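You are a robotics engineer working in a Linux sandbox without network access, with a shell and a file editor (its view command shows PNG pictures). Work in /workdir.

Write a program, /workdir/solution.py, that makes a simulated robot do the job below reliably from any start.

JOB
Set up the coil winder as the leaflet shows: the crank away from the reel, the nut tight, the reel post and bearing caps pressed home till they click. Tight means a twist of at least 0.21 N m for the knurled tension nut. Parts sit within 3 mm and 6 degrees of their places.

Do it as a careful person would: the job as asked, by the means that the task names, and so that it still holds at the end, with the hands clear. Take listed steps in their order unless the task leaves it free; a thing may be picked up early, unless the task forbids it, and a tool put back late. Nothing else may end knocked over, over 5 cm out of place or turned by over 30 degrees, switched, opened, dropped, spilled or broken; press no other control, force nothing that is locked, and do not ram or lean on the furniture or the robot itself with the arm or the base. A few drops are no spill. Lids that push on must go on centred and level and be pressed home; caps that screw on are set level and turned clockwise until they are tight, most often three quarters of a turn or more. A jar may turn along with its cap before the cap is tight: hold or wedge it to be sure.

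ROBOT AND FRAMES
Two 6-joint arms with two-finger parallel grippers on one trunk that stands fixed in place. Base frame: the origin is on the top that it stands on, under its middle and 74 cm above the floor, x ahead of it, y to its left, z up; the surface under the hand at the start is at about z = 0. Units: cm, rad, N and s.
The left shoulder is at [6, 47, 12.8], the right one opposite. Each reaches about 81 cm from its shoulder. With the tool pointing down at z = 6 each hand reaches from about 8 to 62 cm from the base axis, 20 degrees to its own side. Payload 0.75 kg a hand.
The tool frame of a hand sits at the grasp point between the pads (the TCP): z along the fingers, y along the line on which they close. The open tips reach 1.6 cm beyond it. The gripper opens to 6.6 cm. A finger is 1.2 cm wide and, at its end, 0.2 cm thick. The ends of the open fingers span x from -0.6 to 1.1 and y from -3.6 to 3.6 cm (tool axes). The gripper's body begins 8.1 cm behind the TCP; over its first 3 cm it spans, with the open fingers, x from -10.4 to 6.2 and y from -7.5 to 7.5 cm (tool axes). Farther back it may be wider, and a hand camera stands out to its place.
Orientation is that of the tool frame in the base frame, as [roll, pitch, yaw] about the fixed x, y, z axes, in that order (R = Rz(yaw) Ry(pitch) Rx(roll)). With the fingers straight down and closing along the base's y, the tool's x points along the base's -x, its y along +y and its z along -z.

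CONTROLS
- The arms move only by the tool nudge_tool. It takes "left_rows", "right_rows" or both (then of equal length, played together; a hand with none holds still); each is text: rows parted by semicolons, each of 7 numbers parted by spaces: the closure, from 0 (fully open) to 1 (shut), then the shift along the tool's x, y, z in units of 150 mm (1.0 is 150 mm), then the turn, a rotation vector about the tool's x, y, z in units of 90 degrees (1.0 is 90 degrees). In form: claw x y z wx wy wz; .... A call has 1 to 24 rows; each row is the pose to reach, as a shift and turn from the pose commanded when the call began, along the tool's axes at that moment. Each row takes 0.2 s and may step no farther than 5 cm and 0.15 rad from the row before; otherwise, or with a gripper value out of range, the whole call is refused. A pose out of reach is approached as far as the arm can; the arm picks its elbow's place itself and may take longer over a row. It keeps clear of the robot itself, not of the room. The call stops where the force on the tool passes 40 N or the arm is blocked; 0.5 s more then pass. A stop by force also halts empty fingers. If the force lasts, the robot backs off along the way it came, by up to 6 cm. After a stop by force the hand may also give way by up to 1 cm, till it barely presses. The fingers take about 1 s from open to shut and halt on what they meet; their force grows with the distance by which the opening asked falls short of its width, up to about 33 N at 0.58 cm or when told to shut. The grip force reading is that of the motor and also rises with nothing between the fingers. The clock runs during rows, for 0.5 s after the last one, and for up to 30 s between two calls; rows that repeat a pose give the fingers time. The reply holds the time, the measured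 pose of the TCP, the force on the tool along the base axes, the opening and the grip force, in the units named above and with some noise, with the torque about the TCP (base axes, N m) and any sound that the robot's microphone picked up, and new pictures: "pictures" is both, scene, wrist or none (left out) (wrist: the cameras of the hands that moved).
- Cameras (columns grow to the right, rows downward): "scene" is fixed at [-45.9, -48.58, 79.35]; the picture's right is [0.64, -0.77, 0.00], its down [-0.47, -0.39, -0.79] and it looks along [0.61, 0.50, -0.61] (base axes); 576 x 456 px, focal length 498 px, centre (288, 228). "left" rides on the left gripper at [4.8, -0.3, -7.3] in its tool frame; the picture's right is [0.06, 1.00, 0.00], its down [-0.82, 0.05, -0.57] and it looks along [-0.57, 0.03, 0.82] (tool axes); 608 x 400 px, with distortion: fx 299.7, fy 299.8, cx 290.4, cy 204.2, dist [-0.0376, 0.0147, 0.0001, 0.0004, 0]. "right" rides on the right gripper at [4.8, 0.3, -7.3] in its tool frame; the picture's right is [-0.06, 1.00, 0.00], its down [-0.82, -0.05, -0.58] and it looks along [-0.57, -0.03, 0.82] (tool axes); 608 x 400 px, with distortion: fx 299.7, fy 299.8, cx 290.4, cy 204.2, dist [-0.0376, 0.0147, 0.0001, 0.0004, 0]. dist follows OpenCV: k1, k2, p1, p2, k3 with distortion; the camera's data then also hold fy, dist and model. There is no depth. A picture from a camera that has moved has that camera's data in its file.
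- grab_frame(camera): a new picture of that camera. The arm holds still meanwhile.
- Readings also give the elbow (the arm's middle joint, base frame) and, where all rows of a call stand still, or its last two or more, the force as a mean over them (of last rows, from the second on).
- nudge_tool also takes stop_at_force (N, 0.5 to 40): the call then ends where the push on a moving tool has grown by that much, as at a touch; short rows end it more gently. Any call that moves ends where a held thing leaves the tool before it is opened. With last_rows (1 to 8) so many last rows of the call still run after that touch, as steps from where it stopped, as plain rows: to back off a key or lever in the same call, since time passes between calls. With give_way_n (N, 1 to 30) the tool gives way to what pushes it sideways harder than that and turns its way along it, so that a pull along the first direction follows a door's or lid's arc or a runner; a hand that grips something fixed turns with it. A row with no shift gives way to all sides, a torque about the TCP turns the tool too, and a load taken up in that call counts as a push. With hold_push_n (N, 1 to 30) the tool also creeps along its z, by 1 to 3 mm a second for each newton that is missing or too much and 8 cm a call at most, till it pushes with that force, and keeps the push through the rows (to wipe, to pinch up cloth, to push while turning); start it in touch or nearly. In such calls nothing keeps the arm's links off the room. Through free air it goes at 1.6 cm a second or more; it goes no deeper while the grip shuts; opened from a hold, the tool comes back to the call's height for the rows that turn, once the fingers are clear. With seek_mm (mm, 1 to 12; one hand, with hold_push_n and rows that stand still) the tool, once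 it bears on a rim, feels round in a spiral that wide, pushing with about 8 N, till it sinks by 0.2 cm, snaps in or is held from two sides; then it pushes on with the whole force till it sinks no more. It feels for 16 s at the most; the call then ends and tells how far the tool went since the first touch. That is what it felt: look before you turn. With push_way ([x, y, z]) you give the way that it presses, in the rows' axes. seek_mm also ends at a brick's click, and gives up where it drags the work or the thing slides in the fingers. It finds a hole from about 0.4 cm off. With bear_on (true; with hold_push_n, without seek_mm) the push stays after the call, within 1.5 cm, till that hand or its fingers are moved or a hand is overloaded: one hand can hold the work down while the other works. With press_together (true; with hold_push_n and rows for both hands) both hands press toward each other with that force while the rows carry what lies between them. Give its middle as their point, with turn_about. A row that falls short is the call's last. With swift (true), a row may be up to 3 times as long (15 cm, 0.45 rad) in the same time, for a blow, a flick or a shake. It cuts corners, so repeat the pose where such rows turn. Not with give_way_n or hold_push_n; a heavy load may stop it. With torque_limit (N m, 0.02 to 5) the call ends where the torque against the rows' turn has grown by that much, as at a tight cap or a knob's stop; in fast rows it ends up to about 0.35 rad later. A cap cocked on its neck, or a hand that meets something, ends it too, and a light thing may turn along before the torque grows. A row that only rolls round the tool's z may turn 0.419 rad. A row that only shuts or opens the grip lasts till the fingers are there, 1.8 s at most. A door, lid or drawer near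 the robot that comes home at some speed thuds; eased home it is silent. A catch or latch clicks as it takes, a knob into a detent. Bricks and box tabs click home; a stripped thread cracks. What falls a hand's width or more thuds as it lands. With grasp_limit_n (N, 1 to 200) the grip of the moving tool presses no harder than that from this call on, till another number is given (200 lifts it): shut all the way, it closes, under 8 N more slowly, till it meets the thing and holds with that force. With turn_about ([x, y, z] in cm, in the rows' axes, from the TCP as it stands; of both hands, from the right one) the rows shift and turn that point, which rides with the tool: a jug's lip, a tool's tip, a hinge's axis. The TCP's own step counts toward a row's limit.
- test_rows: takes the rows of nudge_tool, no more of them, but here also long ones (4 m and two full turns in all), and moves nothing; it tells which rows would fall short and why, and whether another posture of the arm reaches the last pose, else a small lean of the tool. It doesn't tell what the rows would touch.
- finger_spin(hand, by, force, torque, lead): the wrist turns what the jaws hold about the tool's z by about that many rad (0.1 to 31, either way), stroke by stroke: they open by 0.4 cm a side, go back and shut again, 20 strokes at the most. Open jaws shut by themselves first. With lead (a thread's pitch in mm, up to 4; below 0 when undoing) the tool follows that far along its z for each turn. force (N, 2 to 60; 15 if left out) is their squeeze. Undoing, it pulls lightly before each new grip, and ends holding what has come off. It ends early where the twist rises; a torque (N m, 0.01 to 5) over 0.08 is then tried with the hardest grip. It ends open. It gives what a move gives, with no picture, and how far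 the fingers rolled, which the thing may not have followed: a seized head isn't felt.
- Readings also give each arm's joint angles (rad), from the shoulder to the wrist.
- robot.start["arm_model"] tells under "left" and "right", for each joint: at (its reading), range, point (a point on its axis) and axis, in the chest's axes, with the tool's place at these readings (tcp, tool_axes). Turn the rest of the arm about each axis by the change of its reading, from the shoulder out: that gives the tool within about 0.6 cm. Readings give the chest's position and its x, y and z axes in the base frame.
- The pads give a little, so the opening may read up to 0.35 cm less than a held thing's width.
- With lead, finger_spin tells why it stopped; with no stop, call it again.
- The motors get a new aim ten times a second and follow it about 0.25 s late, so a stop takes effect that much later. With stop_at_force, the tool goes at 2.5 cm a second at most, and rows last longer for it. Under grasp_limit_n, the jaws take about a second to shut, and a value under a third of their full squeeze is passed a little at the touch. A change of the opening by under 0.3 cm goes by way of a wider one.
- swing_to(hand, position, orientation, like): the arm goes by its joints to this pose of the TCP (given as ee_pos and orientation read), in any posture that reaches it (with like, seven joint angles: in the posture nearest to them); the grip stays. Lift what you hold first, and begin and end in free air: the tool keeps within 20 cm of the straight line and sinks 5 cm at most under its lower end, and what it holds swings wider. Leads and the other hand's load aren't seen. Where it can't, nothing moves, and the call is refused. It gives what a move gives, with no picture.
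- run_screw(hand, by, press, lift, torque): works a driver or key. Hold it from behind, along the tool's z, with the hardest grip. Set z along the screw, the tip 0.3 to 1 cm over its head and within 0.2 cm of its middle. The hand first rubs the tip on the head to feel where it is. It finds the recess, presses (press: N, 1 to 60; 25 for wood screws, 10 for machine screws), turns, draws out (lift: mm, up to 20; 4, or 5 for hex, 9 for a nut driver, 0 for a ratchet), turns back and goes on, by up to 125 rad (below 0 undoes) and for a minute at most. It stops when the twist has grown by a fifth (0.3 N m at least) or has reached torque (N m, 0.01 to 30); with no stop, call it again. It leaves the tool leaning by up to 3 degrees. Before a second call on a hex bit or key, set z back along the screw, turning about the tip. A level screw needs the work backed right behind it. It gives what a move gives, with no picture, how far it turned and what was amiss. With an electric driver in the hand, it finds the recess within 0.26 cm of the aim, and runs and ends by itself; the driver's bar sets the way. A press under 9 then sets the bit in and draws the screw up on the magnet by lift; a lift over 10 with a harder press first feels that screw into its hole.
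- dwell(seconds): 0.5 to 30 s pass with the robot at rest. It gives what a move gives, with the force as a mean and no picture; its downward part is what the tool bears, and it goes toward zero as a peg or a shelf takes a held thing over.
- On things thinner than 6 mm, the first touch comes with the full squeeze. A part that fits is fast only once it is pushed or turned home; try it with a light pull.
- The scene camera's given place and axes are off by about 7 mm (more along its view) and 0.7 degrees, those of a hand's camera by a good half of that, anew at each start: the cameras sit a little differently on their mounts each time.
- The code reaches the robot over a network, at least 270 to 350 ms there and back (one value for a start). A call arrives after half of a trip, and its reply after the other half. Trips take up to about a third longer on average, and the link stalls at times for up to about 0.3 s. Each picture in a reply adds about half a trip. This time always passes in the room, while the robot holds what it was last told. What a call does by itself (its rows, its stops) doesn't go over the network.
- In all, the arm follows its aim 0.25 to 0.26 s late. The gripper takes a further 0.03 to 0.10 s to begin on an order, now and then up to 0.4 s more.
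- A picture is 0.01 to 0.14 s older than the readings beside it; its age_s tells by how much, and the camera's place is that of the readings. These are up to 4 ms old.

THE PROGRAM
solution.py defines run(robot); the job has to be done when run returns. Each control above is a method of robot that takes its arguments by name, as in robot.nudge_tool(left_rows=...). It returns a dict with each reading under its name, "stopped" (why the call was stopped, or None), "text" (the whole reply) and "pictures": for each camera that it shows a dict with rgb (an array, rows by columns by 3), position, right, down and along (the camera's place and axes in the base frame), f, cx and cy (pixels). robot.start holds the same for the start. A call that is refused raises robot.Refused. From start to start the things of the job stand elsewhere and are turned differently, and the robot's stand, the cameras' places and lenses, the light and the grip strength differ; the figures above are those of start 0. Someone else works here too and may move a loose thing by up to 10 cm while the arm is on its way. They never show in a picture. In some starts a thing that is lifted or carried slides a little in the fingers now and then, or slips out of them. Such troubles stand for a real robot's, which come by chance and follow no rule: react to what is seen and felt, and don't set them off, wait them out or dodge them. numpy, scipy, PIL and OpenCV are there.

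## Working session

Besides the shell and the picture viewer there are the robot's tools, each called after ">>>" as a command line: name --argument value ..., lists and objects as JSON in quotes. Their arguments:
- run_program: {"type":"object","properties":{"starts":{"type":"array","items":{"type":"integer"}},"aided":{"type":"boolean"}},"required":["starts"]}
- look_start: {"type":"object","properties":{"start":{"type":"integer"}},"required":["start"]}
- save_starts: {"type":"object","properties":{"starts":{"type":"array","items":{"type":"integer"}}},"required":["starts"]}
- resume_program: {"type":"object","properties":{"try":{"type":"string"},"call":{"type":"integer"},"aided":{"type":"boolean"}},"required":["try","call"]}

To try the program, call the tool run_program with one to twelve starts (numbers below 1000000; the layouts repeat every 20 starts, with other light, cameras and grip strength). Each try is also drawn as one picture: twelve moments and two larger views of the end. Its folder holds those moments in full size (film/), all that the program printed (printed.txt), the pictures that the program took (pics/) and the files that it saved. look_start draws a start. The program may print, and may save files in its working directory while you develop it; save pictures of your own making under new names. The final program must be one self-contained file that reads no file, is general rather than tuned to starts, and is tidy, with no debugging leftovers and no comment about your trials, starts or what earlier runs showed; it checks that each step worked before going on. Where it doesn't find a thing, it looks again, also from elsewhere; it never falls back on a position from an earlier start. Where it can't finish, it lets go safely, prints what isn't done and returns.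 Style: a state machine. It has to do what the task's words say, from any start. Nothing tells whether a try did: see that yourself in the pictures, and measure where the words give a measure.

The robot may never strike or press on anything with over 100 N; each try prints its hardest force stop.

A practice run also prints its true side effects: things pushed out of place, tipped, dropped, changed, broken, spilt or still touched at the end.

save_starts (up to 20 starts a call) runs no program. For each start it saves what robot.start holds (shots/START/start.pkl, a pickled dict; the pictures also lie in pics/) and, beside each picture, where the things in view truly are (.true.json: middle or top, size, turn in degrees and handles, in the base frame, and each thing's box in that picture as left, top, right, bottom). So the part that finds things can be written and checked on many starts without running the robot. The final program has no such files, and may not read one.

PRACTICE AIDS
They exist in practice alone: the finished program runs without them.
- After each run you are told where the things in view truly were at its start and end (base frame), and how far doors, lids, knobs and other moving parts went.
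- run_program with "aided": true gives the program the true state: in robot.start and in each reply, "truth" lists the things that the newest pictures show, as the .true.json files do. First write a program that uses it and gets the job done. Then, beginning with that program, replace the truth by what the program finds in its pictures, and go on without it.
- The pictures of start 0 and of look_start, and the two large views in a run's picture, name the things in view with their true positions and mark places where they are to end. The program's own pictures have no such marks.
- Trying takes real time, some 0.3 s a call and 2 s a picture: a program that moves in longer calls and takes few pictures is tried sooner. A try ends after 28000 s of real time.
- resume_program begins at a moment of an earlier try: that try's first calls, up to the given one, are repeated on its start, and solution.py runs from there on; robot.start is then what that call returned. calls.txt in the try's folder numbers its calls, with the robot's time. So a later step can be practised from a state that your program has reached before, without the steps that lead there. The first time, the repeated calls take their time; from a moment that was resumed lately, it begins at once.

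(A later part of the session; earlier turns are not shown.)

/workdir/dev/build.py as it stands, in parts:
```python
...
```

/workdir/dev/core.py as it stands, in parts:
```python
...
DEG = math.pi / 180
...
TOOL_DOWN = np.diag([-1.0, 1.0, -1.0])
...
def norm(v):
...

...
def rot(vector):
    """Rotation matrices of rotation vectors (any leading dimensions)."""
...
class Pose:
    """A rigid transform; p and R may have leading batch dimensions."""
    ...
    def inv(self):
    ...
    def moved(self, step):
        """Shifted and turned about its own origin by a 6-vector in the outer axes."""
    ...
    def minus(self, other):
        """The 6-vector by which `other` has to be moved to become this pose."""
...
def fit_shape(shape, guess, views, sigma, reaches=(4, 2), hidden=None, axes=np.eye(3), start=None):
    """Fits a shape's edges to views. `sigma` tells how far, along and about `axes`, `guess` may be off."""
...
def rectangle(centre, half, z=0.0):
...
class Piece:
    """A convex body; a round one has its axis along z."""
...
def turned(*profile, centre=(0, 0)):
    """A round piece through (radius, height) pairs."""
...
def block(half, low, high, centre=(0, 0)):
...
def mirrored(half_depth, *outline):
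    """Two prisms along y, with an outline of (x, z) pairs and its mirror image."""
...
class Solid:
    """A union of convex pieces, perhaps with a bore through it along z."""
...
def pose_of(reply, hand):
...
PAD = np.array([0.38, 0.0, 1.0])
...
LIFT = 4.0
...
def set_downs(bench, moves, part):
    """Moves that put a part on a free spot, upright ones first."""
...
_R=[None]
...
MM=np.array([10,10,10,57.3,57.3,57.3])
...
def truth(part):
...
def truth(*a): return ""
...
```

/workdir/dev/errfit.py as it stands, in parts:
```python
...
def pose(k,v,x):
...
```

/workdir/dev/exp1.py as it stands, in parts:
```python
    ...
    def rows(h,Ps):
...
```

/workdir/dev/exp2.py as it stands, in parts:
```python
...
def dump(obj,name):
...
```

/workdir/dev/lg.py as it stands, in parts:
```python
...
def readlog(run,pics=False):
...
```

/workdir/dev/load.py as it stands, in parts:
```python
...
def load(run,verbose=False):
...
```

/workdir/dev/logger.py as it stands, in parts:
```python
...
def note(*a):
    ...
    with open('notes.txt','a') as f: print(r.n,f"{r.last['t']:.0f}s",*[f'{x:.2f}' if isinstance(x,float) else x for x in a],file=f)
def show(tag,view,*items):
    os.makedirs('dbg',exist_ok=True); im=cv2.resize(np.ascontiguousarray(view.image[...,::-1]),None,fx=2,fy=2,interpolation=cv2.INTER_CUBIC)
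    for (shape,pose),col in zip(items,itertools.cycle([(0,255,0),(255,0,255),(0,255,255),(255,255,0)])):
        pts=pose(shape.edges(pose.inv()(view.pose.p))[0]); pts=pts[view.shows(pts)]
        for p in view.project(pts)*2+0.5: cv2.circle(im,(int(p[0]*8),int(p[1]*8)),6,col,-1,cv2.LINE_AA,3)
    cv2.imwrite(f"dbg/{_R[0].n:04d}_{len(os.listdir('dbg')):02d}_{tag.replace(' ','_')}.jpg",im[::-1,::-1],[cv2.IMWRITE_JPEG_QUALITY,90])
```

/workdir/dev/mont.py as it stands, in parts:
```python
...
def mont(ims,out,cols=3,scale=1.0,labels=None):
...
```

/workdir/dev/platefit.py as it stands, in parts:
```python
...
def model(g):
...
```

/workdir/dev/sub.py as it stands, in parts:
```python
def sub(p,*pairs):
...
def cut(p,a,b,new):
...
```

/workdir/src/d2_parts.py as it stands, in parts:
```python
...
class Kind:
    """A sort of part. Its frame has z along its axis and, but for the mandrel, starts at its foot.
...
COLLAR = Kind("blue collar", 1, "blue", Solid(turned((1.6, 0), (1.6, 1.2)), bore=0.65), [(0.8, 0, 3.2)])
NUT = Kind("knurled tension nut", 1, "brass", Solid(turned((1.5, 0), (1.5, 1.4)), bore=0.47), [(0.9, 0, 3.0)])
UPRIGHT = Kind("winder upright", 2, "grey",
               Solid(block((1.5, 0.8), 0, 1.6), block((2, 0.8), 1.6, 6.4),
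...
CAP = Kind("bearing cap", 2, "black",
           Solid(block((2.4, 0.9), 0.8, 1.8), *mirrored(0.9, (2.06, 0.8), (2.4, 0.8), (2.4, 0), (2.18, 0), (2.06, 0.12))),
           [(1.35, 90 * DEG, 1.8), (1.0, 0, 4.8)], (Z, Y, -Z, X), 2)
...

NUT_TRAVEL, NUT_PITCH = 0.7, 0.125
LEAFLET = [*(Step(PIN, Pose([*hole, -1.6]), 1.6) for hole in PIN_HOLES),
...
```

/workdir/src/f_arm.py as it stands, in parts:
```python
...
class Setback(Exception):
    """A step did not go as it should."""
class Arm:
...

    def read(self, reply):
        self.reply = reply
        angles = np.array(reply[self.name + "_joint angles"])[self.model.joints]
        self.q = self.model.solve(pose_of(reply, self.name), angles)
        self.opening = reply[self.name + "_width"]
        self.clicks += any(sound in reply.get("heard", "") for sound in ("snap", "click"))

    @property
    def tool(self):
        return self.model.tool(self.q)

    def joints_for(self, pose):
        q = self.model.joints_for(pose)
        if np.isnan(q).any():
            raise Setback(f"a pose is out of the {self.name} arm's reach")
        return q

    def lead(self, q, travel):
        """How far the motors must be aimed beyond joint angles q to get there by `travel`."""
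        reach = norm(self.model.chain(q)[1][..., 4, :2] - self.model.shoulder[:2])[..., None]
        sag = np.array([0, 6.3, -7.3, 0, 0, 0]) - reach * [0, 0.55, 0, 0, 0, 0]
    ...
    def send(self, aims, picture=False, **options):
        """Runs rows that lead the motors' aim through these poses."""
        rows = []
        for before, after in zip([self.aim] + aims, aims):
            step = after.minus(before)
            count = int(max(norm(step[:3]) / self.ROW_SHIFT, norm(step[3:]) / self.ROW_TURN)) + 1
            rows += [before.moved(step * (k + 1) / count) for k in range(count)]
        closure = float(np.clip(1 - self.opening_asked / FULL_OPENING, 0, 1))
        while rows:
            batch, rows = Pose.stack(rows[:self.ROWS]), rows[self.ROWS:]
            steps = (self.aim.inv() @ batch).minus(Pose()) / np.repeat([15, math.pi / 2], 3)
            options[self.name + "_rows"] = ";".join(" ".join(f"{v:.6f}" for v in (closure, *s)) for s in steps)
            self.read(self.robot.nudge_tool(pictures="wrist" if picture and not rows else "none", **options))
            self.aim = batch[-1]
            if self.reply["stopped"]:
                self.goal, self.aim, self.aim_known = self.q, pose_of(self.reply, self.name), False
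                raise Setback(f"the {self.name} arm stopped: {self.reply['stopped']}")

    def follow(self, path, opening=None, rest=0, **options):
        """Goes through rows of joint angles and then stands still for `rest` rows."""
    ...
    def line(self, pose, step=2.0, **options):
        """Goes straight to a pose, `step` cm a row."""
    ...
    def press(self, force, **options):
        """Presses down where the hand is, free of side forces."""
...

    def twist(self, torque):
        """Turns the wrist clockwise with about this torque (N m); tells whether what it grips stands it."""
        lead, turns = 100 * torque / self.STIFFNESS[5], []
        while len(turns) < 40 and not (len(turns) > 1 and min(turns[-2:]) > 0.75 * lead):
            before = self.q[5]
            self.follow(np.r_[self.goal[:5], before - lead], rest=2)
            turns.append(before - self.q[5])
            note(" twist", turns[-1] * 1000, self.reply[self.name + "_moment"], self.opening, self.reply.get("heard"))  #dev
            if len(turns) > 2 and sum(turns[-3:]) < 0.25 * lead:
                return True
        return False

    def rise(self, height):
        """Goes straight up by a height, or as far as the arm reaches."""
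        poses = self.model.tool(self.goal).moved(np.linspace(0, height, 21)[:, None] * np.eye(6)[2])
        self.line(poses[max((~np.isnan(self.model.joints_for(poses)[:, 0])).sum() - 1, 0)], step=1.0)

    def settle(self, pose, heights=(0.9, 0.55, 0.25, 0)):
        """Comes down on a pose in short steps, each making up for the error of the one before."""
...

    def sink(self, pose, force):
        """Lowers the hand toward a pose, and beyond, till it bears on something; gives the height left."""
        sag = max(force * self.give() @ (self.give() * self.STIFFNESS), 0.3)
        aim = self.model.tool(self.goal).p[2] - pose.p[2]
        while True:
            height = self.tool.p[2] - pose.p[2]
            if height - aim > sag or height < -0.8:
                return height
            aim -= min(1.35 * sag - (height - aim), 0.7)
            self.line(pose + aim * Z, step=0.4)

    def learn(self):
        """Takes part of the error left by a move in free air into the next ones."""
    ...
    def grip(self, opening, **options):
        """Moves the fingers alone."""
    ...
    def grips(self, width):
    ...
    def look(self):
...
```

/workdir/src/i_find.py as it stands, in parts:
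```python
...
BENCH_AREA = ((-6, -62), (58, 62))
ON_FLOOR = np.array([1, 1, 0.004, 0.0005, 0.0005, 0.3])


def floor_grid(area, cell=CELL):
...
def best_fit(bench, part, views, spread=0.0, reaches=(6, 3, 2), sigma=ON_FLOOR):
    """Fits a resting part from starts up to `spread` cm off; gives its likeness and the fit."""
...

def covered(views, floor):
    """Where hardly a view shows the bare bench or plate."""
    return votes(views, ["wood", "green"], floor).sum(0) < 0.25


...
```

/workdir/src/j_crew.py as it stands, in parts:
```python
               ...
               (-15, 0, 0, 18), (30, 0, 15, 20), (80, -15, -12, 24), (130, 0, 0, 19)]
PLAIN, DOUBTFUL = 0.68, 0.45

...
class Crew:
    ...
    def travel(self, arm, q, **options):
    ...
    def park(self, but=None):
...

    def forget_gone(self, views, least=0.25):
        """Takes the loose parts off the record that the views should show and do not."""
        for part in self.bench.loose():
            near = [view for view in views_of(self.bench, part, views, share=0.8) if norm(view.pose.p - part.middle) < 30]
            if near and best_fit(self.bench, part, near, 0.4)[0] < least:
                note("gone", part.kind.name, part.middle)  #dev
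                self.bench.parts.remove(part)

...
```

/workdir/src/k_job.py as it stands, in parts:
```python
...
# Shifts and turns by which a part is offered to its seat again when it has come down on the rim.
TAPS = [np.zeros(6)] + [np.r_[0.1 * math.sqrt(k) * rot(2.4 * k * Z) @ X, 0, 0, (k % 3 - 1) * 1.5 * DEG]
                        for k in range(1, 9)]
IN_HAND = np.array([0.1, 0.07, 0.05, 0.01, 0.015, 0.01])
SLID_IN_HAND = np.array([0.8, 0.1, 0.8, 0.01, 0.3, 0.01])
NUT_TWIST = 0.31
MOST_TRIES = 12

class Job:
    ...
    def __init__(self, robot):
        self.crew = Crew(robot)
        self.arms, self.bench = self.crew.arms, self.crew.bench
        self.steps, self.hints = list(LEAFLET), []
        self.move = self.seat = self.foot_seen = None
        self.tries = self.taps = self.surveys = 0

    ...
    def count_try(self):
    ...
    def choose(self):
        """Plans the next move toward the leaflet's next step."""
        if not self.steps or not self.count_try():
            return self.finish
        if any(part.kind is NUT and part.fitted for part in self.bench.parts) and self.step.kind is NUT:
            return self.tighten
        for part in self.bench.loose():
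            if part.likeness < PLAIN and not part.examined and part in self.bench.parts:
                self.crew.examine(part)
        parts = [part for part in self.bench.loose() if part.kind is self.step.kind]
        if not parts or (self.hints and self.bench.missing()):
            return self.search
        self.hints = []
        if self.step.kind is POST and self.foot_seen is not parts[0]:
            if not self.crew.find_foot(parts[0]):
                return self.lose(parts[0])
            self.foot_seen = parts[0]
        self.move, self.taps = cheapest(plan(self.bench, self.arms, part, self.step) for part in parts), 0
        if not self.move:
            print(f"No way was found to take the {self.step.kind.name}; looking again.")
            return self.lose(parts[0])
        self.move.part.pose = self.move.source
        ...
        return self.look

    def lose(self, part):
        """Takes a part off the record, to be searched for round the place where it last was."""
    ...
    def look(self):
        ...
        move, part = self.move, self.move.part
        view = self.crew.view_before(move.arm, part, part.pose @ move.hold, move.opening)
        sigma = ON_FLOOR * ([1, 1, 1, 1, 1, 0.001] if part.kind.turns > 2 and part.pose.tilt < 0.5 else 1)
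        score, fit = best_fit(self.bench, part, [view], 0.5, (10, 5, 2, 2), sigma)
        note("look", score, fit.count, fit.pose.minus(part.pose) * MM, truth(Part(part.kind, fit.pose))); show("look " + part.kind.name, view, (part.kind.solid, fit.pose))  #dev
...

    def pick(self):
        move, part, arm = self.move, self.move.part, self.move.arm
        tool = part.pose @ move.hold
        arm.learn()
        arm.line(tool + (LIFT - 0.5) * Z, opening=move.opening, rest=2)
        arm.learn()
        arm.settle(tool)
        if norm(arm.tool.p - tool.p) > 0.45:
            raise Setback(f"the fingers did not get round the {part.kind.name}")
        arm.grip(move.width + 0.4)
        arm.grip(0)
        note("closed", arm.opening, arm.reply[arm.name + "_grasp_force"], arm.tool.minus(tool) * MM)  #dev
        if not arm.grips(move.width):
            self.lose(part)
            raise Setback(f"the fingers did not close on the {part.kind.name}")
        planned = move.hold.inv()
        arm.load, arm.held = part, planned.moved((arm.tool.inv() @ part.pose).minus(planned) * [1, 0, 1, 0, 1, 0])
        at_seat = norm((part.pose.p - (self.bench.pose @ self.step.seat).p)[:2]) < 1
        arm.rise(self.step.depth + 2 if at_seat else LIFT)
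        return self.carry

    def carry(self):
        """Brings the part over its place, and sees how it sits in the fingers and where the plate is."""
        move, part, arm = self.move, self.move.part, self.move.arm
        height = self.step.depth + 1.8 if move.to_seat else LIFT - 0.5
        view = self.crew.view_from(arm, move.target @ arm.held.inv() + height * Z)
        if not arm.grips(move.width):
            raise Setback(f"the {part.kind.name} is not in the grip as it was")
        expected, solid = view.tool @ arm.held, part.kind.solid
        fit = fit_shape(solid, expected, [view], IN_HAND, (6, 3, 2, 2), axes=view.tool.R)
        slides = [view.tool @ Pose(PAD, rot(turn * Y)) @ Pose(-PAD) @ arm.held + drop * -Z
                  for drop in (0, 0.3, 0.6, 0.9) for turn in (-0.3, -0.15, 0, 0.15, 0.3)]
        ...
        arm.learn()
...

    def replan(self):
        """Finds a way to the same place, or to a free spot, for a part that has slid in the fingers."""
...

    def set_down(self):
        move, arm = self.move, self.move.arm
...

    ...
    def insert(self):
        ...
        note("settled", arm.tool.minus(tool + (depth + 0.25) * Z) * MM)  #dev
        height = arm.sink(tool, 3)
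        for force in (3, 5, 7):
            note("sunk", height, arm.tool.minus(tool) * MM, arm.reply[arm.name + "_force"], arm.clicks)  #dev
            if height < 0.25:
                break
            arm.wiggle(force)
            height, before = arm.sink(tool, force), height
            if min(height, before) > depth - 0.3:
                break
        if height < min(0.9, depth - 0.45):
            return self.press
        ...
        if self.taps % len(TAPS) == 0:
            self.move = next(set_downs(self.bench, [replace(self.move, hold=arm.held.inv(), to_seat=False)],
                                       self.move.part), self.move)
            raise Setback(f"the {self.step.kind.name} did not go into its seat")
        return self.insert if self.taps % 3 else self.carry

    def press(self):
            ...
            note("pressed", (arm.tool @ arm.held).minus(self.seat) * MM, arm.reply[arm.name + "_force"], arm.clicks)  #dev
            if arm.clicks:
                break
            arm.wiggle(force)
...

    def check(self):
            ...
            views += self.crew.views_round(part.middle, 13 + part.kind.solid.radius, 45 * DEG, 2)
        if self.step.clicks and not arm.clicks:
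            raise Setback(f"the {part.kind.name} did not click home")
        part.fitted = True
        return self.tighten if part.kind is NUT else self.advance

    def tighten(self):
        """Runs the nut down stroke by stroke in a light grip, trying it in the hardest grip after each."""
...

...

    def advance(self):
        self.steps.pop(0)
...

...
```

```bash
cd /workdir && cat > dev/calls.py <<'EOF'
from lg import *
L=readlog(sys.argv[1]); a,b=int(sys.argv[2]),int(sys.argv[3]); off=int(sys.argv[4]) if len(sys.argv)>4 else 0
for i in range(a,b+1):
    n,k,r=L[i-off]; h='left' if 'left_rows' in k or k.get('hand')=='left' else 'right'; rows=k.get(h+'_rows','').split(';')
    print(i,r['t'],h[0],len(rows),[round(float(x),3) for x in rows[-1].split()],r[h+'_ee_pos'],r[h+'_joint angles'][6],'F',r[h+'_force'],'M',r[h+'_moment'],r[h+'_width'],r[h+'_grasp_force'],r.get('heard',''),(r['stopped'] or '')[:60])
EOF
./py dev/calls.py '017*' 444 477; ls runs/017_start8/pics | sed -n '1,400p' | grep png | tr '\n' ' ' | cut -c900-1500
```

```text
444 955.5 l 3 [1.0, 0.002, -0.003, 0.006, 0.001, 0.0, -0.004] [29.23, 8.77, 10.51] -2.463 F [3.8, -7.3, -0.8] M [0.24, 0.16, 0.04] 2.81 31.1  
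445 957.0 l 2 [0.364, 0.0, 0.0, 0.0, 0.0, 0.0, 0.0] [29.26, 8.75, 10.51] -2.461 F [3.4, -5.0, 0.9] M [0.12, 0.16, 0.02] 4.23 0.0  
446 962.7 l 24 [0.364, -0.004, 0.004, 0.006, 0.007, 0.004, -1.889] [29.02, 8.87, 10.61] 0.497 F [-4.2, 6.4, -2.5] M [-0.11, 0.01, 0.02] 4.23 0.0  
447 967.2 l 18 [0.364, -0.001, 0.002, -0.001, 0.005, 0.004, -1.425] [29.19, 8.67, 10.59] 2.737 F [4.3, -5.7, 1.5] M [0.18, 0.15, 0.02] 4.23 0.0  
448 968.3 l 1 [0.364, 0.007, -0.006, -0.04, 0.001, 0.002, -0.0] [29.13, 8.77, 10.75] 2.738 F [-3.1, 5.4, -4.5] M [-0.23, -0.02, -0.01] 4.23 0.0  
449 969.4 l 1 [0.364, -0.013, 0.009, 0.08, -0.005, -0.01, 0.001] [29.14, 8.73, 10.44] 2.738 F [2.6, -4.3, 4.2] M [0.25, 0.08, 0.02] 4.23 0.1  
450 971.6 l 2 [1.0, 0.0, 0.0, 0.0, 0.0, 0.0, 0.0] [29.15, 8.75, 10.41] 2.738 F [-0.5, 0.7, 3.6] M [-0.18, 0.02, 0.05] 2.84 9.1  
451 977.3 l 24 [1.0, 0.005, -0.004, -0.041, 0.005, -0.009, 1.822] [29.11, 8.95, 10.43] -0.11 F [1.6, -4.4, 0.9] M [0.2, 0.25, 0.08] 2.85 7.3  
452 981.9 l 18 [1.0, -0.002, 0.001, 0.002, -0.004, -0.005, 1.425] [30.81, 8.77, 10.58] -2.321 F [9.3, -9.2, -10.4] M [0.25, -0.14, 0.38] 2.05 6.8  
453 983.5 l 2 [1.0, 0.0, 0.0, 0.0, 0.0, 0.0, 0.0] [30.44, 8.58, 10.85] -2.351 F [0.7, -1.6, -0.9] M [0.18, 0.06, -0.01] 0.0 26.3 pop stopped in row 2 (left hand): the held thing left the tool; 
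454 985.3 l 2 [0.303, 0.0, 0.0, 0.0, 0.0, 0.0, 0.0] [30.47, 8.57, 10.84] -2.351 F [2.5, -5.4, 1.6] M [0.13, 0.01, 0.01] 4.62 0.1  
455 986.4 l 1 [0.303, 0.011, -0.004, -0.2, 0.0, 0.0, 0.0] [30.39, 8.64, 12.76] -2.353 F [0.1, 0.1, -6.9] M [-0.11, -0.17, 0.0] 4.62 0.1  
456 987.6 l 1 [] [30.43, 8.59, 12.88] -2.354 F [2.5, -5.1, 1.5] M [0.16, 0.21, 0.01] 4.62 0.1  
457 993.4 l 24 [0.364, -0.055, -0.005, -0.05, 0.007, 0.0, -1.815] [29.73, 8.95, 13.06] 0.499 F [5.4, -8.9, -2.1] M [0.06, -0.11, -0.01] 4.23 0.0  
458 998.1 l 19 [0.364, 0.003, -0.032, 0.027, -0.007, 0.003, -1.418] [29.31, 8.7, 13.35] 2.74 F [-1.9, 2.2, 1.2] M [0.19, 0.17, 0.0] 4.23 0.0  
459 999.4 l 2 [0.364, -0.017, 0.017, 0.196, -0.003, -0.007, 0.003] [29.18, 8.83, 10.96] 2.737 F [1.0, -1.9, 3.8] M [0.24, 0.0, 0.0] 4.23 0.1  
460 1000.5 l 1 [0.364, 0.009, 0.001, 0.029, -0.0, -0.0, 0.001] [29.28, 8.7, 10.41] 2.737 F [-0.6, -2.3, 5.4] M [0.26, 0.06, -0.01] 4.23 0.1  
461 1002.8 l 2 [1.0, 0.0, 0.0, 0.0, 0.0, 0.0, 0.0] [29.15, 8.64, 10.29] 2.744 F [-1.3, 2.5, 3.4] M [-0.27, 0.0, 0.01] 2.96 9.4  
462 1008.7 l 24 [1.0, -0.002, 0.001, -0.033, 0.001, -0.009, 1.822] [29.18, 8.68, 10.48] -0.11 F [2.7, -4.0, 2.0] M [0.09, 0.03, 0.03] 2.83 4.9 snap 
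463 1013.2 l 18 [1.0, -0.002, 0.001, 0.002, -0.004, -0.005, 1.425] [29.34, 8.77, 10.27] -2.337 F [2.8, -4.9, 0.5] M [0.2, 0.16, 0.25] 2.93 8.9  
464 1014.5 l 2 [1.0, 0.0, 0.0, 0.0, 0.0, 0.0, 0.0] [29.33, 8.76, 10.27] -2.342 F [0.6, -0.8, -2.3] M [-0.07, -0.06, 0.18] 2.87 30.9  
465 1015.6 l 1 [1.0, 0.0, 0.0, 0.0, 0.0, 0.0, 0.0] [29.33, 8.76, 10.27] -2.344 F [0.7, -0.5, -3.0] M [-0.05, -0.08, 0.16] 2.87 31.2  
466 1017.4 l 3 [1.0, -0.009, -0.004, -0.017, -0.003, 0.001, 0.01] [29.33, 8.76, 10.27] -2.347 F [3.1, -3.8, -5.7] M [-0.07, -0.11, 0.22] 2.87 31.5  
467 1018.9 l 3 [1.0, -0.0, -0.0, 0.0, 0.0, -0.0, 0.002] [29.33, 8.76, 10.27] -2.351 F [1.6, -2.4, -6.9] M [-0.27, -0.12, 0.16] 2.87 30.8  
468 1020.5 l 3 [1.0, 0.002, 0.001, -0.0, -0.0, 0.001, 0.004] [29.33, 8.76, 10.27] -2.354 F [6.8, -12.4, -2.1] M [0.21, 0.2, 0.25] 2.87 31.0  
469 1022.0 l 3 [1.0, -0.002, -0.001, -0.001, 0.0, -0.001, 0.002] [29.33, 8.76, 10.27] -2.358 F [8.0, -11.4, -2.0] M [0.28, 0.2, 0.24] 2.87 30.8  
470 1023.5 l 3 [1.0, 0.0, 0.0, -0.0, -0.0, 0.0, 0.001] [29.33, 8.76, 10.27] -2.361 F [5.8, -8.7, -4.2] M [0.27, -0.03, 0.25] 2.87 31.4  
471 1025.0 l 3 [1.0, 0.003, 0.002, 0.004, 0.001, -0.001, 0.002] [29.33, 8.76, 10.27] -2.365 F [3.1, -4.7, -3.2] M [0.2, -0.03, 0.22] 2.87 30.8  
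472 1026.5 l 3 [1.0, 0.0, 0.0, 0.0, 0.0, -0.0, 0.002] [29.33, 8.76, 10.27] -2.367 F [2.9, -4.5, -3.5] M [0.13, -0.04, 0.18] 2.87 31.1  
473 1028.0 l 3 [1.0, 0.0, 0.0, 0.0, 0.0, -0.0, 0.003] [29.33, 8.76, 10.27] -2.37 F [4.4, -7.5, -3.6] M [0.23, 0.0, 0.19] 2.87 31.4  
474 1029.5 l 3 [1.0, 0.0, 0.0, 0.0, 0.0, -0.0, 0.001] [29.33, 8.76, 10.27] -2.372 F [3.5, -5.1, -4.1] M [0.13, -0.01, 0.18] 2.87 30.8  
475 1031.0 l 3 [1.0, 0.014, -0.003, 0.017, 0.003, 0.003, -0.019] [29.33, 8.76, 10.28] -2.372 F [0.1, 1.3, -0.7] M [0.12, 0.0, 0.03] 2.87 31.4  
476 1032.6 l 2 [0.364, 0.0, 0.0, 0.0, 0.0, 0.0, 0.0] [29.33, 8.75, 10.28] -2.372 F [-1.1, 1.5, 0.4] M [-0.08, -0.08, -0.04] 4.27 0.0  
477 1034.5 l 4 [0.364, 0.013, -0.007, -0.274, -0.005, 0.006, -0.003] [29.36, 8.72, 13.42] -2.374 F [-0.6, -0.6, -7.1] M [-0.26, -0.1, -0.02] 4.27 0.1  
ng 1418_right.png 1419_right.png 1464_right.png 1466_right.png 160_right.png 162_right.png 176_left.png 177_left.png 178_left.png 179_left.png 182_right.png 191_right.png 209_right.png 211_left.png 212_left.png 215_left.png 216_left.png 225_left.png 241_left.png 242_left.png 252_left.png 287_left.png 288_left.png 297_left.png 325_left.png 326_left.png 335_left.png 356_left.png 357_left.png 366_left.png 368_left.png 383_left.png 392_left.png 408_left.png 421_left.png 436_left.png 450_left.png 476_left.png 490_left.png 517_left.png 531_left.png 540_left.png 555_left.png 556_left.png 566_left.png 
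```

```bash
cd /workdir
cat dev/dims.py | head -50; python3 -c "
import json,glob
for t in json.load(open(glob.glob('/workdir/shots/8/pics/*scene.true.json')[0])): print(t) if 'nut' in str(t) or 'collar' in str(t) or 'cap' in str(t) or 'roller' in str(t) else 0" | cut -c1-300
```

```text
import sys; sys.path.insert(0,'dev')
from lg import *
V=[v for r in('012','011') for s in(0,2) for v in undump(rdir(f'{r}_start{s}')+'/d.pkl').V]
Mo=dict(
upright=(lambda tx,ty,th,sw,sz,c,oc:Solid(block((tx,ty),0,th),block((2,.8),th,sz),*mirrored(.8,(sw,sz),(2,sz),(2,7.8-oc),(2-oc,7.8),(sw+c,7.8),(sw,7.8-c))),[1.5,.75,1.4,.65,6.2,.15,.08]),
post=(lambda f,fh,ft,r,sh,tr:Solid(block((f,f),0,fh),turned((1.6,fh),(1.6,ft)),turned((r,ft),(r,sh-.1),(r-.1,sh)),turned((tr,sh),(tr,9.3),(tr-.1,9.4))),[.9,1.4,1.8,.6,7.7,.4]),
cap=(lambda w,h,l:Solid(block((2.4,w),h,1.8),*mirrored(w,(l,h),(2.4,h),(2.4,0),(l+.1,0),(l,.1))),[.9,.8,2.03]),
pin=(lambda r,c,d:Solid(turned((r-c,0),(r,d),(r,4.6-d),(r-c,4.6))),[.6,.12,.12]),
roller=(lambda b,g,h,i:Solid(turned((1.6,0),(1.6,h),(g,i)),turned((g,i),(g,2-i)),turned((g,2-i),(1.6,2-h),(1.6,2)),bore=b),[.68,1.2,.6,.9]),
reel=(lambda b,g,h:Solid(turned((2.8,0),(2.8,h)),turned((g,h),(g,4-h)),turned((2.8,4-h),(2.8,4)),bore=b),[.68,2.5,.25]),
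nut=(lambda b:Solid(turned((1.5,0),(1.5,1.4)),bore=b),[.47]),
disc=(lambda b:Solid(turned((2.2,0),(2.2,.8)),bore=b),[.68]),
collar=(lambda b:Solid(turned((1.6,0),(1.6,1.2)),bore=b),[.68]),
mandrel=(lambda j,b,b0,b1,d0,d1:Solid(turned((j,0),(j,b0)),turned((b,b0),(b,b1)),turned((j,b1),(j,d0)),turned((2.3,d0),(2.3,d1))),[.5,1.0,2.3,11.8,14.6,15.6]))
def guess(n,t):
    c=t['centre']
    if n=='mandrel': return Pose([c[0],c[1]+8.7,3],rot(90*DEG*X))
    return level_pose(c[0],c[1],0,(t['yaw']+90)*DEG)
def score(S,W,P):
    tot=0; Q=[]
    for v,p in zip(W,P):
        f=fit_shape(S,p,[v],[.3,.3,.15,.004,.004,.02],(2,)); o,h,_=match_edges(S,f.pose,v,2,None); Q.append(f.pose)
        if len(o): tot+=((h/(h+12))*np.exp(-.5*(o/.7)**2)).max(1).mean()
    return tot/len(W),Q
ims=[]
for n in sys.argv[1:]:
    mk,p=Mo[n]; p=np.array(p); W=[v for v in V if v.t['name'].endswith(n)][:16]; S=mk(*p); P=[]
    for v in W:
        g=guess(n,v.t); P.append(max((fit_shape(S,g,[v],[.4,.4,.2,.004,.004,.02],(6,3,2),start=g+[a,b,0]) for a in(-.4,0,.4) for b in(-.4,0,.4)),key=lambda f:f.support).pose)
    for st in(.08,.04,.04,.02,.01):
        b,P=score(mk(*p),W,P); b,_=score(mk(*p),W,P)
        for k in range(len(p)):
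            for sg in(1,-1):
                for _ in range(6):
                    q=p.copy(); q[k]+=sg*st
                    if q[k]<0.015: break
                    s,_=score(mk(*q),W,P)
                    if s<=b: break
                    b,p=s,q
    S=mk(*p); print(n,p,round(b,3),len(S.points),'off',np.std([a.p-guess(n,v.t).p for a,v in zip(P,W)],0))
    for k in(0,1,len(W)//2,-1): ims.append(crop(W[k],P[k](S.middle),S.radius*2.1,380,[(P[k](S.edges(P[k].inv()(W[k].pose.p))[0]),(0,255,0))]))
mont(ims,'v/a.png',4)
```

```bash
cd /workdir && D=runs/017_start8/dbg; ./py - <<'EOF'
import cv2,glob
from mont import mont
D='/workdir/runs/017_start8/dbg/'
ims=[cv2.imread(glob.glob(D+n+'*')[0])[330:630,420:840] for n in('0322','0292','0111','0563','0085','0313')]
mont(ims,'/workdir/v/m.jpg',3,1.4)
EOF
```

```text
(no output)
```

View /workdir/v/m.jpg

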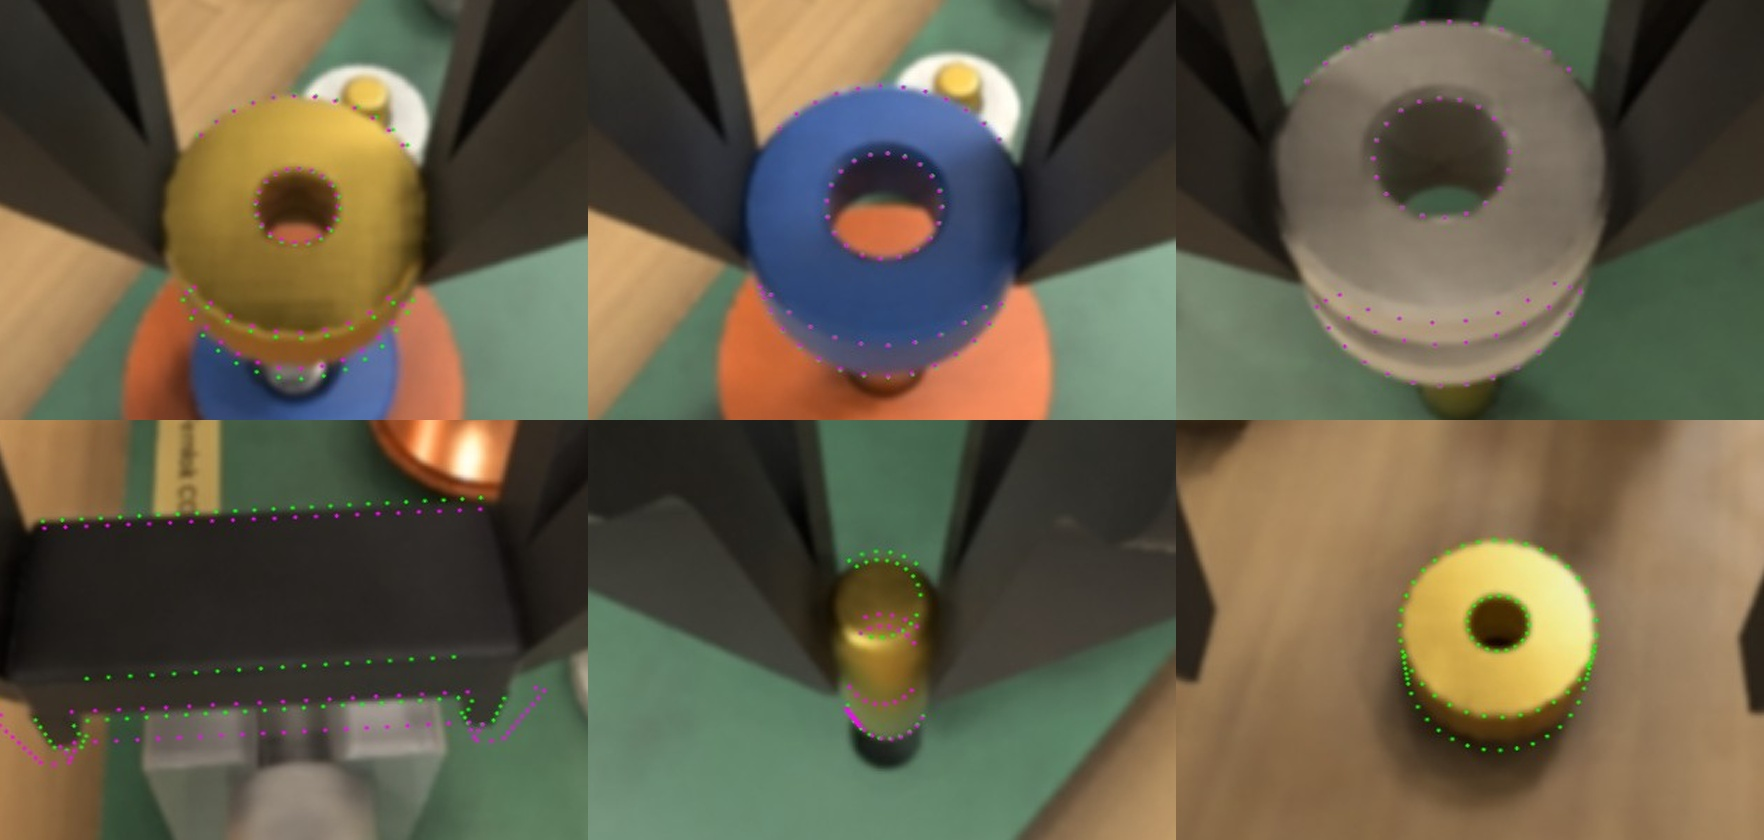

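```bash
cd /workdir && cat > /tmp/e.py <<'EOF'
from sub import *
J='/workdir/src/k_job.py'; A='/workdir/src/f_arm.py'; C='/workdir/src/j_crew.py'
sub('/workdir/src/d2_parts.py',('''NUT = Kind("knurled tension nut", 1, "brass", Solid(turned((1.5, 0), (1.5, 1.4)), bore=0.47), [(0.9, 0, 3.0)])''',
'''NUT = Kind("knurled tension nut", 1, "brass",
           Solid(turned((1.37, 0), (1.49, 0.12), (1.49, 1.28), (1.37, 1.4)), bore=0.47), [(0.9, 0, 3.0)])'''),
('''           Solid(block((2.4, 0.9), 0.8, 1.8), *mirrored(0.9, (2.06, 0.8), (2.4, 0.8), (2.4, 0), (2.18, 0), (2.06, 0.12))),''',
'''           Solid(Piece([*block((2.4, 0.9), 0.8, 1.7).corners, *rectangle((0, 0), (2.3, 0.8), 1.8)]),
                 *mirrored(0.9, (2.06, 0.8), (2.4, 0.8), (2.4, 0), (2.18, 0), (2.06, 0.12))),'''),
('NUT_TRAVEL, NUT_PITCH = 0.7, 0.125','NUT_TRAVEL, NUT_PITCH = 0.75, 0.125'))
sub(A,('''        self.clicks += any(sound in reply.get("heard", "") for sound in ("snap", "click"))
''','''        heard = reply.get("heard") or ""
        self.clicks += heard.count("snap") + heard.count("click") - heard.count("pop")
'''),
('''        rows = []
        for before''','''        rows, turn = [], self.ROW_TURN * (3 if options.get("swift") else 1)
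        for before'''),('norm(step[3:]) / self.ROW_TURN))','norm(step[3:]) / turn))'),
('''            aim -= min(1.35 * sag - (height - aim), 0.7)
''','''            aim = height - (0.85 if 1 < height < free_below else min(1.3 * sag, sag + 0.3))
'''),('def sink(self, pose, force):','def sink(self, pose, force, free_below=0.0):'))
cut(A,'    def twist(','    def rise(','''    def twist(self, torque):
        """Turns the wrist clockwise in small steps till it meets this torque (N m); tells whether it did."""
        met, followed, start = 0, 0.0, self.q[5]
        for _ in range(60):
            felt, before = self.twist_felt, self.q[5]
            met += felt > torque
            if met > 1 or self.q[5] < self.model.limits[5, 0] + 0.15 or (start - before > 0.1 and felt < 0.3 * torque):
                break
            step = np.clip(100 * (1.1 * torque - felt) / self.STIFFNESS[5] + 0.7 * followed, 0.002, 0.05)
            self.follow(self.goal - step * np.eye(6)[5], rest=2)
            followed = before - self.q[5]
            note(" twist", followed * 1000, (self.q[5] - self.goal[5]) * 1000, self.twist_felt, self.opening)  #dev
        return met > 1

''')
sub(A,('''    def joints_for(self''','''    @property
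    def twist_felt(self):
        """The torque (N m) against a clockwise turn of the wrist."""
        return -pose_of(self.reply, self.name).R[:, 2] @ self.reply[self.name + "_moment"]

    def joints_for(self'''))
cut(J,'    def pick(self):','    def carry(self)','''    def pick(self):
        """Puts the fingers round the part, sees that it is still between them, grips it and lifts it."""
        move, part, arm = self.move, self.move.part, self.move.arm
        tool = part.pose @ move.hold
        arm.learn()
        arm.line(tool + (LIFT - 0.5) * Z, opening=move.opening, rest=2)
        for height in (2.2, 1.0, 0.5, 0.2, 0):
            arm.learn()
            arm.line(tool + height * Z, picture=not height)
            if norm(arm.tool.p - tool.p - height * Z) > 0.45 + 0.1 * height:
                self.lose(part)
                raise Setback(f"the fingers did not get round the {part.kind.name}")
        view = arm.look()
        score, fit = best_fit(self.bench, part, [view], 0, (8, 3, 2), floor_sigma(part) * [0.1, 0.1, 1, 1, 1, 0.1])
        note("between", score, fit.count, fit.pose.minus(part.pose) * MM, truth(part)); show("between " + part.kind.name, view, (part.kind.solid, fit.pose))  #dev
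        if score < ABSENT:
            arm.rise(LIFT)
            return self.lose(part)
        arm.grip(move.width + 0.4)
        arm.grip(0)
        note("closed", arm.opening, arm.reply[arm.name + "_grasp_force"], arm.tool.minus(tool) * MM)  #dev
        if not arm.grips(move.width):
            self.lose(part)
            raise Setback(f"the fingers did not close on the {part.kind.name}")
        planned = move.hold.inv()
        arm.load, arm.held = part, planned.moved((arm.tool.inv() @ part.pose).minus(planned) * [1, 0, 1, 0, 1, 0])
        at_seat = norm((part.pose.p - (self.bench.pose @ self.step.seat).p)[:2]) < 1
        arm.rise(self.step.depth + 2 if at_seat else LIFT)
        return self.carry

''')
cut(J,'        expected, solid = view.tool','        arm.learn()\n        if not move.to_seat','''        part.pose = view.tool @ arm.held
        note("expected", truth(part), "lean", 180 - view.tool.tilt / DEG, view.tool.R[:, 2], arm.opening)  #dev
        expected, part.pose = part.pose, in_hand(part, view)
        arm.held = view.tool.inv() @ part.pose
        if norm(part.pose.p - expected.p) > 0.5 and self.count_try():
            return self.carry
''')
cut(J,'    def replan(self)','    def set_down(self)','')
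sub(J,('''IN_HAND = np.array([0.1, 0.07, 0.05, 0.01, 0.015, 0.01])
SLID_IN_HAND = np.array([0.8, 0.1, 0.8, 0.01, 0.3, 0.01])
''',''),
('''        sigma = ON_FLOOR * ([1, 1, 1, 1, 1, 0.001] if part.kind.turns > 2 and part.pose.tilt < 0.5 else 1)
''',''),('(10, 5, 2, 2), sigma)','(10, 5, 2, 2), floor_sigma(part))'),
('''        height = arm.sink(tool, 3)
''','''        height = arm.sink(tool, 3, depth - 0.5)
'''),('arm.sink(tool, force), height','arm.sink(tool, force, depth - 0.5), height'),
('            if height < 0.25:','            if height < 0.25 or arm.clicks > 0:'),
('if height < min(0.9, depth - 0.45):','if height < min(0.9, depth - 0.45) or arm.clicks > 0:'),
('''            self.move = next(set_downs(self.bench, [replace(self.move, hold=arm.held.inv(), to_seat=False)],
                                       self.move.part), self.move)
''','''            self.move = next(set_downs(self.bench, [replace(self.move, to_seat=False)], self.move.part),
                             replace(self.move, target=self.move.source, to_seat=False))
'''),('            if arm.clicks:\n','            if arm.clicks > 0:\n'),('self.step.clicks and not arm.clicks','self.step.clicks and arm.clicks < 1'),
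('for k in range(1, 9)]','for k in range(1, 6)]'),('0.1 * math.sqrt(k) * rot(2.4 * k * Z)','0.17 * rot(0.8 * math.pi * k * Z)'))
cut(J,'    def tighten(self)','    def advance(self)','''    def nut_grips(self, turns):
        """The joint angles with which the hand grips the nut, at turns about the post."""
        nut, arm = self.move.part, self.move.arm
        way = nut.pose.p - arm.model.shoulder
        axes = rot((math.atan2(way[1], way[0]) + np.array(turns))[..., None] * Z) @ TOOL_DOWN
        return arm.joints_for(Pose(nut.pose.p + NUT.pinches[0][0] * Z - axes @ PAD, axes))

    def reach_nut(self):
        arm = self.move.arm
        above = arm.model.tool(self.nut_grips(STROKE[0])) + 3 * Z
        self.crew.park(but=arm)
        self.crew.travel(arm, arm.joints_for(above), opening=self.move.width + 1.4)
        return self.run_nut

    def run_nut(self):
        """One stroke in a light grip; where the nut begins to resist, it is tightened in the hardest grip."""
        nut, arm, tight = self.move.part, self.move.arm, False
        arm.settle(arm.model.tool(self.nut_grips(STROKE[0])), (0.4, 0))
        arm.grip(0, grasp_limit_n=12)
        for first, last in zip(STROKE, STROKE[1:]):
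            if not arm.grips(self.move.width) or norm((arm.tool(PAD) - nut.pose.p)[:2]) > 0.45:
                raise Setback("the fingers are not round the nut")
            arm.follow(self.nut_grips(np.linspace(first, last, 7)[1:]))
            self.nut_turns += (first - last) / (2 * math.pi)
            nut.pose = self.move.target + min(self.nut_turns * NUT_PITCH, NUT_TRAVEL) * -Z
            note("stroke", self.nut_turns, arm.opening, (arm.q - arm.goal)[5] * 1000, arm.twist_felt, (arm.tool(PAD) - nut.pose.p) * 10, arm.reply[arm.name + "_force"])  #dev
            overdue = last == STROKE[-1] and self.nut_turns * NUT_PITCH > NUT_TRAVEL
            if arm.twist_felt > 0.14 or overdue:
                arm.grip(0, grasp_limit_n=200)
                tight = arm.twist(NUT_TWIST)
                arm.look(); note("twisted", tight, truth(nut))  #dev
                break
        if tight:
            arm.press(12)
        arm.press(0)
        arm.grip(self.move.width + 1.4, grasp_limit_n=200)
        if tight:
            arm.rise(3.5)
            return self.advance
        if self.nut_turns * NUT_PITCH > 2 * NUT_TRAVEL:
            raise Setback("the nut does not get tight")
        arm.follow(self.nut_grips(np.linspace(last, STROKE[0], 16)), swift=True, rest=1)
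        return self.run_nut

''')
sub(J,('return self.tighten if part','return self.reach_nut if part'),('            return self.tighten\n','            return self.reach_nut\n'),
('self.tries = self.taps = self.surveys = 0','self.tries = self.taps = self.surveys = self.nut_turns = 0'),
('NUT_TWIST = 0.31\n','NUT_TWIST = 0.33\nSTROKE = np.linspace(2.7, -2.2, 7)\n'))
sub(C,('PLAIN, DOUBTFUL = 0.68, 0.45','PLAIN, DOUBTFUL, ABSENT = 0.68, 0.45, 0.25'),('views, least=0.25)','views)'),('[0] < least','[0] < ABSENT'))
sub('/workdir/src/i_find.py',('''def covered(views''','''def floor_sigma(part):
    """How a resting part may differ from its pose, as far as a view from above can tell."""
    return ON_FLOOR * [1, 1, 1, 1, 1, 0.001 if part.kind.turns > 2 and part.pose.tilt < 0.5 else 1]


def in_hand(part, view):
    """The pose of a part in the fingers; it is taken to have slid only where that fits clearly better."""
    options = []
    for slide in np.arange(-0.5, 1.6, 0.25):
        sigma = IN_HAND * [1, 1, 2 if slide else 1, 1, 1, 1]
        fit = fit_shape(part.kind.solid, part.pose + slide * view.tool.R[:, 2], [view], sigma, (6, 3, 2, 2), axes=view.tool.R)
        options.append((fit.support - 0.12 * bool(slide), fit))
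    note("held", np.array([a for a, _ in options]), (view.tool.inv() @ max(options, key=lambda o: o[0])[1].pose).minus(view.tool.inv() @ part.pose) * MM)  #dev
    show("held " + part.kind.name, view, (part.kind.solid, part.pose), (part.kind.solid, max(options, key=lambda o: o[0])[1].pose))  #dev
    return max(options, key=lambda option: option[0])[1].pose


def covered(views'''),('''ON_FLOOR = np.array([1, 1, 0.004, 0.0005, 0.0005, 0.3])
''','''ON_FLOOR = np.array([1, 1, 0.004, 0.0005, 0.0005, 0.3])
IN_HAND = np.array([0.07, 0.07, 0.04, 0.007, 0.007, 0.007])
'''))
sub('/workdir/dev/logger.py',('''def show(tag,view,*items):
''','''def show(tag,view,*items):
    with open('shown.pkl','ab') as f: pickle.dump(dict(n=_R[0].n,tag=tag,arm=view.arm.name,q=view.q,opening=view.opening,png=cv2.imencode('.png',view.image)[1],poses=[(p.p,p.R) for _,p in items],truth=_R[0].truth),f)
'''))
EOF
./py /tmp/e.py && cat > /tmp/x.py <<'EOF'
STOP=lambda j,s:_R[0].last['t']>1700
_run2=run
def run(robot):
    if robot.start['t']<1: return _run2(robot)
    for i in range(26):
        r=robot.nudge_tool(left_rows=';'.join([f'1 0 0 0 0 0 {(0.02 if i<12 else 0.04)/1.5708}']*3),pictures='wrist')
        print(i,r['left_joint angles'][6],r['left_moment'][2],r['left_width'],r['left_ee_pos'],r.get('heard',''),[(t['centre'][2],t['yaw']) for t in r['truth'] if 'nut' in t['name']])
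        if r['left_joint angles'][6]<-3.0: break
EOF
python3 dev/build.py dev "$(cat /tmp/x.py)" && ./py -c "import core"
```

```text
(no output)
```

>>> resume_program --try "017_start8" --call 474 --aided true

```text
start 8: the program ran to its end; ended at 1072 s after 25 calls; force stops 0; side effects: cw nut is still touched; picture: runs/018_start8/film.png
truly, at the start (base frame, cm): winder upright middle [22.5, 25.4, 3.9], turned 41.0 degrees; winder upright middle [47.6, 23.2, 3.9], turned -90.0 degrees; crank mandrel middle [33.1, -29.1, 3.0], turned -90.0 degrees; cork brake disc middle [41.7, 27.7, 0.4], turned 179.0 degrees; copper wire reel middle [6.8, 18.6, 2.0], turned 171.0 degrees; blue collar middle [17.7, 35.8, 0.6], turned -166.0 degrees; guide pin middle [14.7, 29.8, 2.3], turned -57.0 degrees; guide roller middle [8.6, -7.6, 1.0], turned 46.0 degrees; guide pin middle [14.5, 14.7, 2.3], turned -168.0 degrees; guide roller middle [34.3, -47.3, 1.0], turned -43.0 degrees; bearing cap middle [38.3, -7.4, 0.9], turned -146.0 degrees; bearing cap middle [46.2, -30.0, 0.9], turned 118.0 degrees; reel post middle [36.7, 36.0, 4.7], turned -145.0 degrees; knurled tension nut middle [23.7, 34.6, 0.7], turned 99.0 degrees; adjustable spanner middle [54.5, -44.0, 0.8], turned -98.0 degrees; copper elbow middle [52.5, -60.0, 1.3], turned -50.0 degrees
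truly, at the end (base frame, cm): winder upright middle [22.5, 25.4, 3.9], turned 41.0 degrees; winder upright middle [47.6, 23.2, 3.9], turned -90.0 degrees; crank mandrel middle [33.1, -29.1, 3.0], turned -90.0 degrees; copper wire reel middle [28.8, 8.6, 5.6], turned -162.0 degrees; blue collar middle [28.8, 8.6, 8.2], turned 158.0 degrees; guide pin middle [31.4, -5.4, 3.1], turned -129.0 degrees; guide roller middle [31.5, -5.4, 3.4], turned 65.0 degrees; guide pin middle [31.4, 1.6, 3.1], turned -158.0 degrees; guide roller middle [31.4, 1.6, 3.4], turned 159.0 degrees; bearing cap middle [38.3, -7.4, 0.9], turned -146.0 degrees; bearing cap middle [46.2, -30.0, 0.9], turned 118.0 degrees; reel post middle [28.8, 8.6, 5.6], turned 180.0 degrees; knurled tension nut middle [28.8, 8.6, 9.5], turned 92.0 degrees; leaflet middle [53.4, -2.0, 13.3], turned -90.0 degrees; adjustable spanner middle [54.5, -44.0, 0.8], turned -98.0 degrees; copper elbow middle [52.5, -60.0, 1.3], turned -50.0 degrees
0 -2.377 0.34 2.86 [29.32, 8.75, 10.27]  [(9.5, 104.0)]
1 -2.398 0.35 2.86 [29.32, 8.75, 10.27]  [(9.5, 103.0)]
2 -2.412 0.43 2.87 [29.32, 8.74, 10.27]  [(9.5, 102.0)]
3 -2.431 0.41 2.87 [29.32, 8.74, 10.27]  [(9.5, 101.0)]
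4 -2.456 0.43 2.87 [29.34, 8.73, 10.27]  [(9.5, 101.0)]
5 -2.47 0.38 2.87 [29.34, 8.73, 10.27]  [(9.5, 100.0)]
6 -2.494 0.43 2.87 [29.36, 8.71, 10.27]  [(9.5, 100.0)]
7 -2.512 0.44 2.87 [29.36, 8.71, 10.27]  [(9.5, 99.0)]
8 -2.559 0.2 2.86 [29.41, 8.64, 10.28]  [(9.5, 99.0)]
9 -2.573 0.26 2.86 [29.42, 8.63, 10.27]  [(9.5, 99.0)]
10 -2.585 0.39 2.86 [29.42, 8.63, 10.27]  [(9.5, 99.0)]
11 -2.592 0.4 2.86 [29.42, 8.62, 10.27]  [(9.5, 98.0)]
12 -2.642 0.39 2.78 [29.46, 8.56, 10.29]  [(9.5, 98.0)]
13 -2.684 0.34 2.77 [29.5, 8.51, 10.27]  [(9.5, 98.0)]
14 -2.723 0.36 2.75 [29.52, 8.47, 10.27]  [(9.5, 97.0)]
15 -2.759 0.39 2.75 [29.53, 8.45, 10.27]  [(9.5, 97.0)]
16 -2.791 0.44 2.75 [29.55, 8.42, 10.27]  [(9.5, 97.0)]
17 -2.829 0.49 2.75 [29.58, 8.39, 10.27]  [(9.5, 96.0)]
18 -2.862 0.5 2.75 [29.59, 8.37, 10.28]  [(9.5, 96.0)]
19 -2.901 0.55 2.75 [29.57, 8.29, 10.3]  [(9.5, 95.0)]
20 -2.964 0.31 2.68 [29.62, 8.21, 10.33]  [(9.5, 95.0)]
21 -2.972 0.61 2.68 [29.61, 8.21, 10.33]  [(9.5, 94.0)]
22 -2.991 0.68 2.68 [29.6, 8.2, 10.33]  [(9.5, 93.0)]
23 -3.0 0.56 2.68 [29.6, 8.2, 10.33]  [(9.5, 93.0)]
24 -3.005 0.56 2.68 [29.59, 8.18, 10.34]  [(9.5, 92.0)]
```

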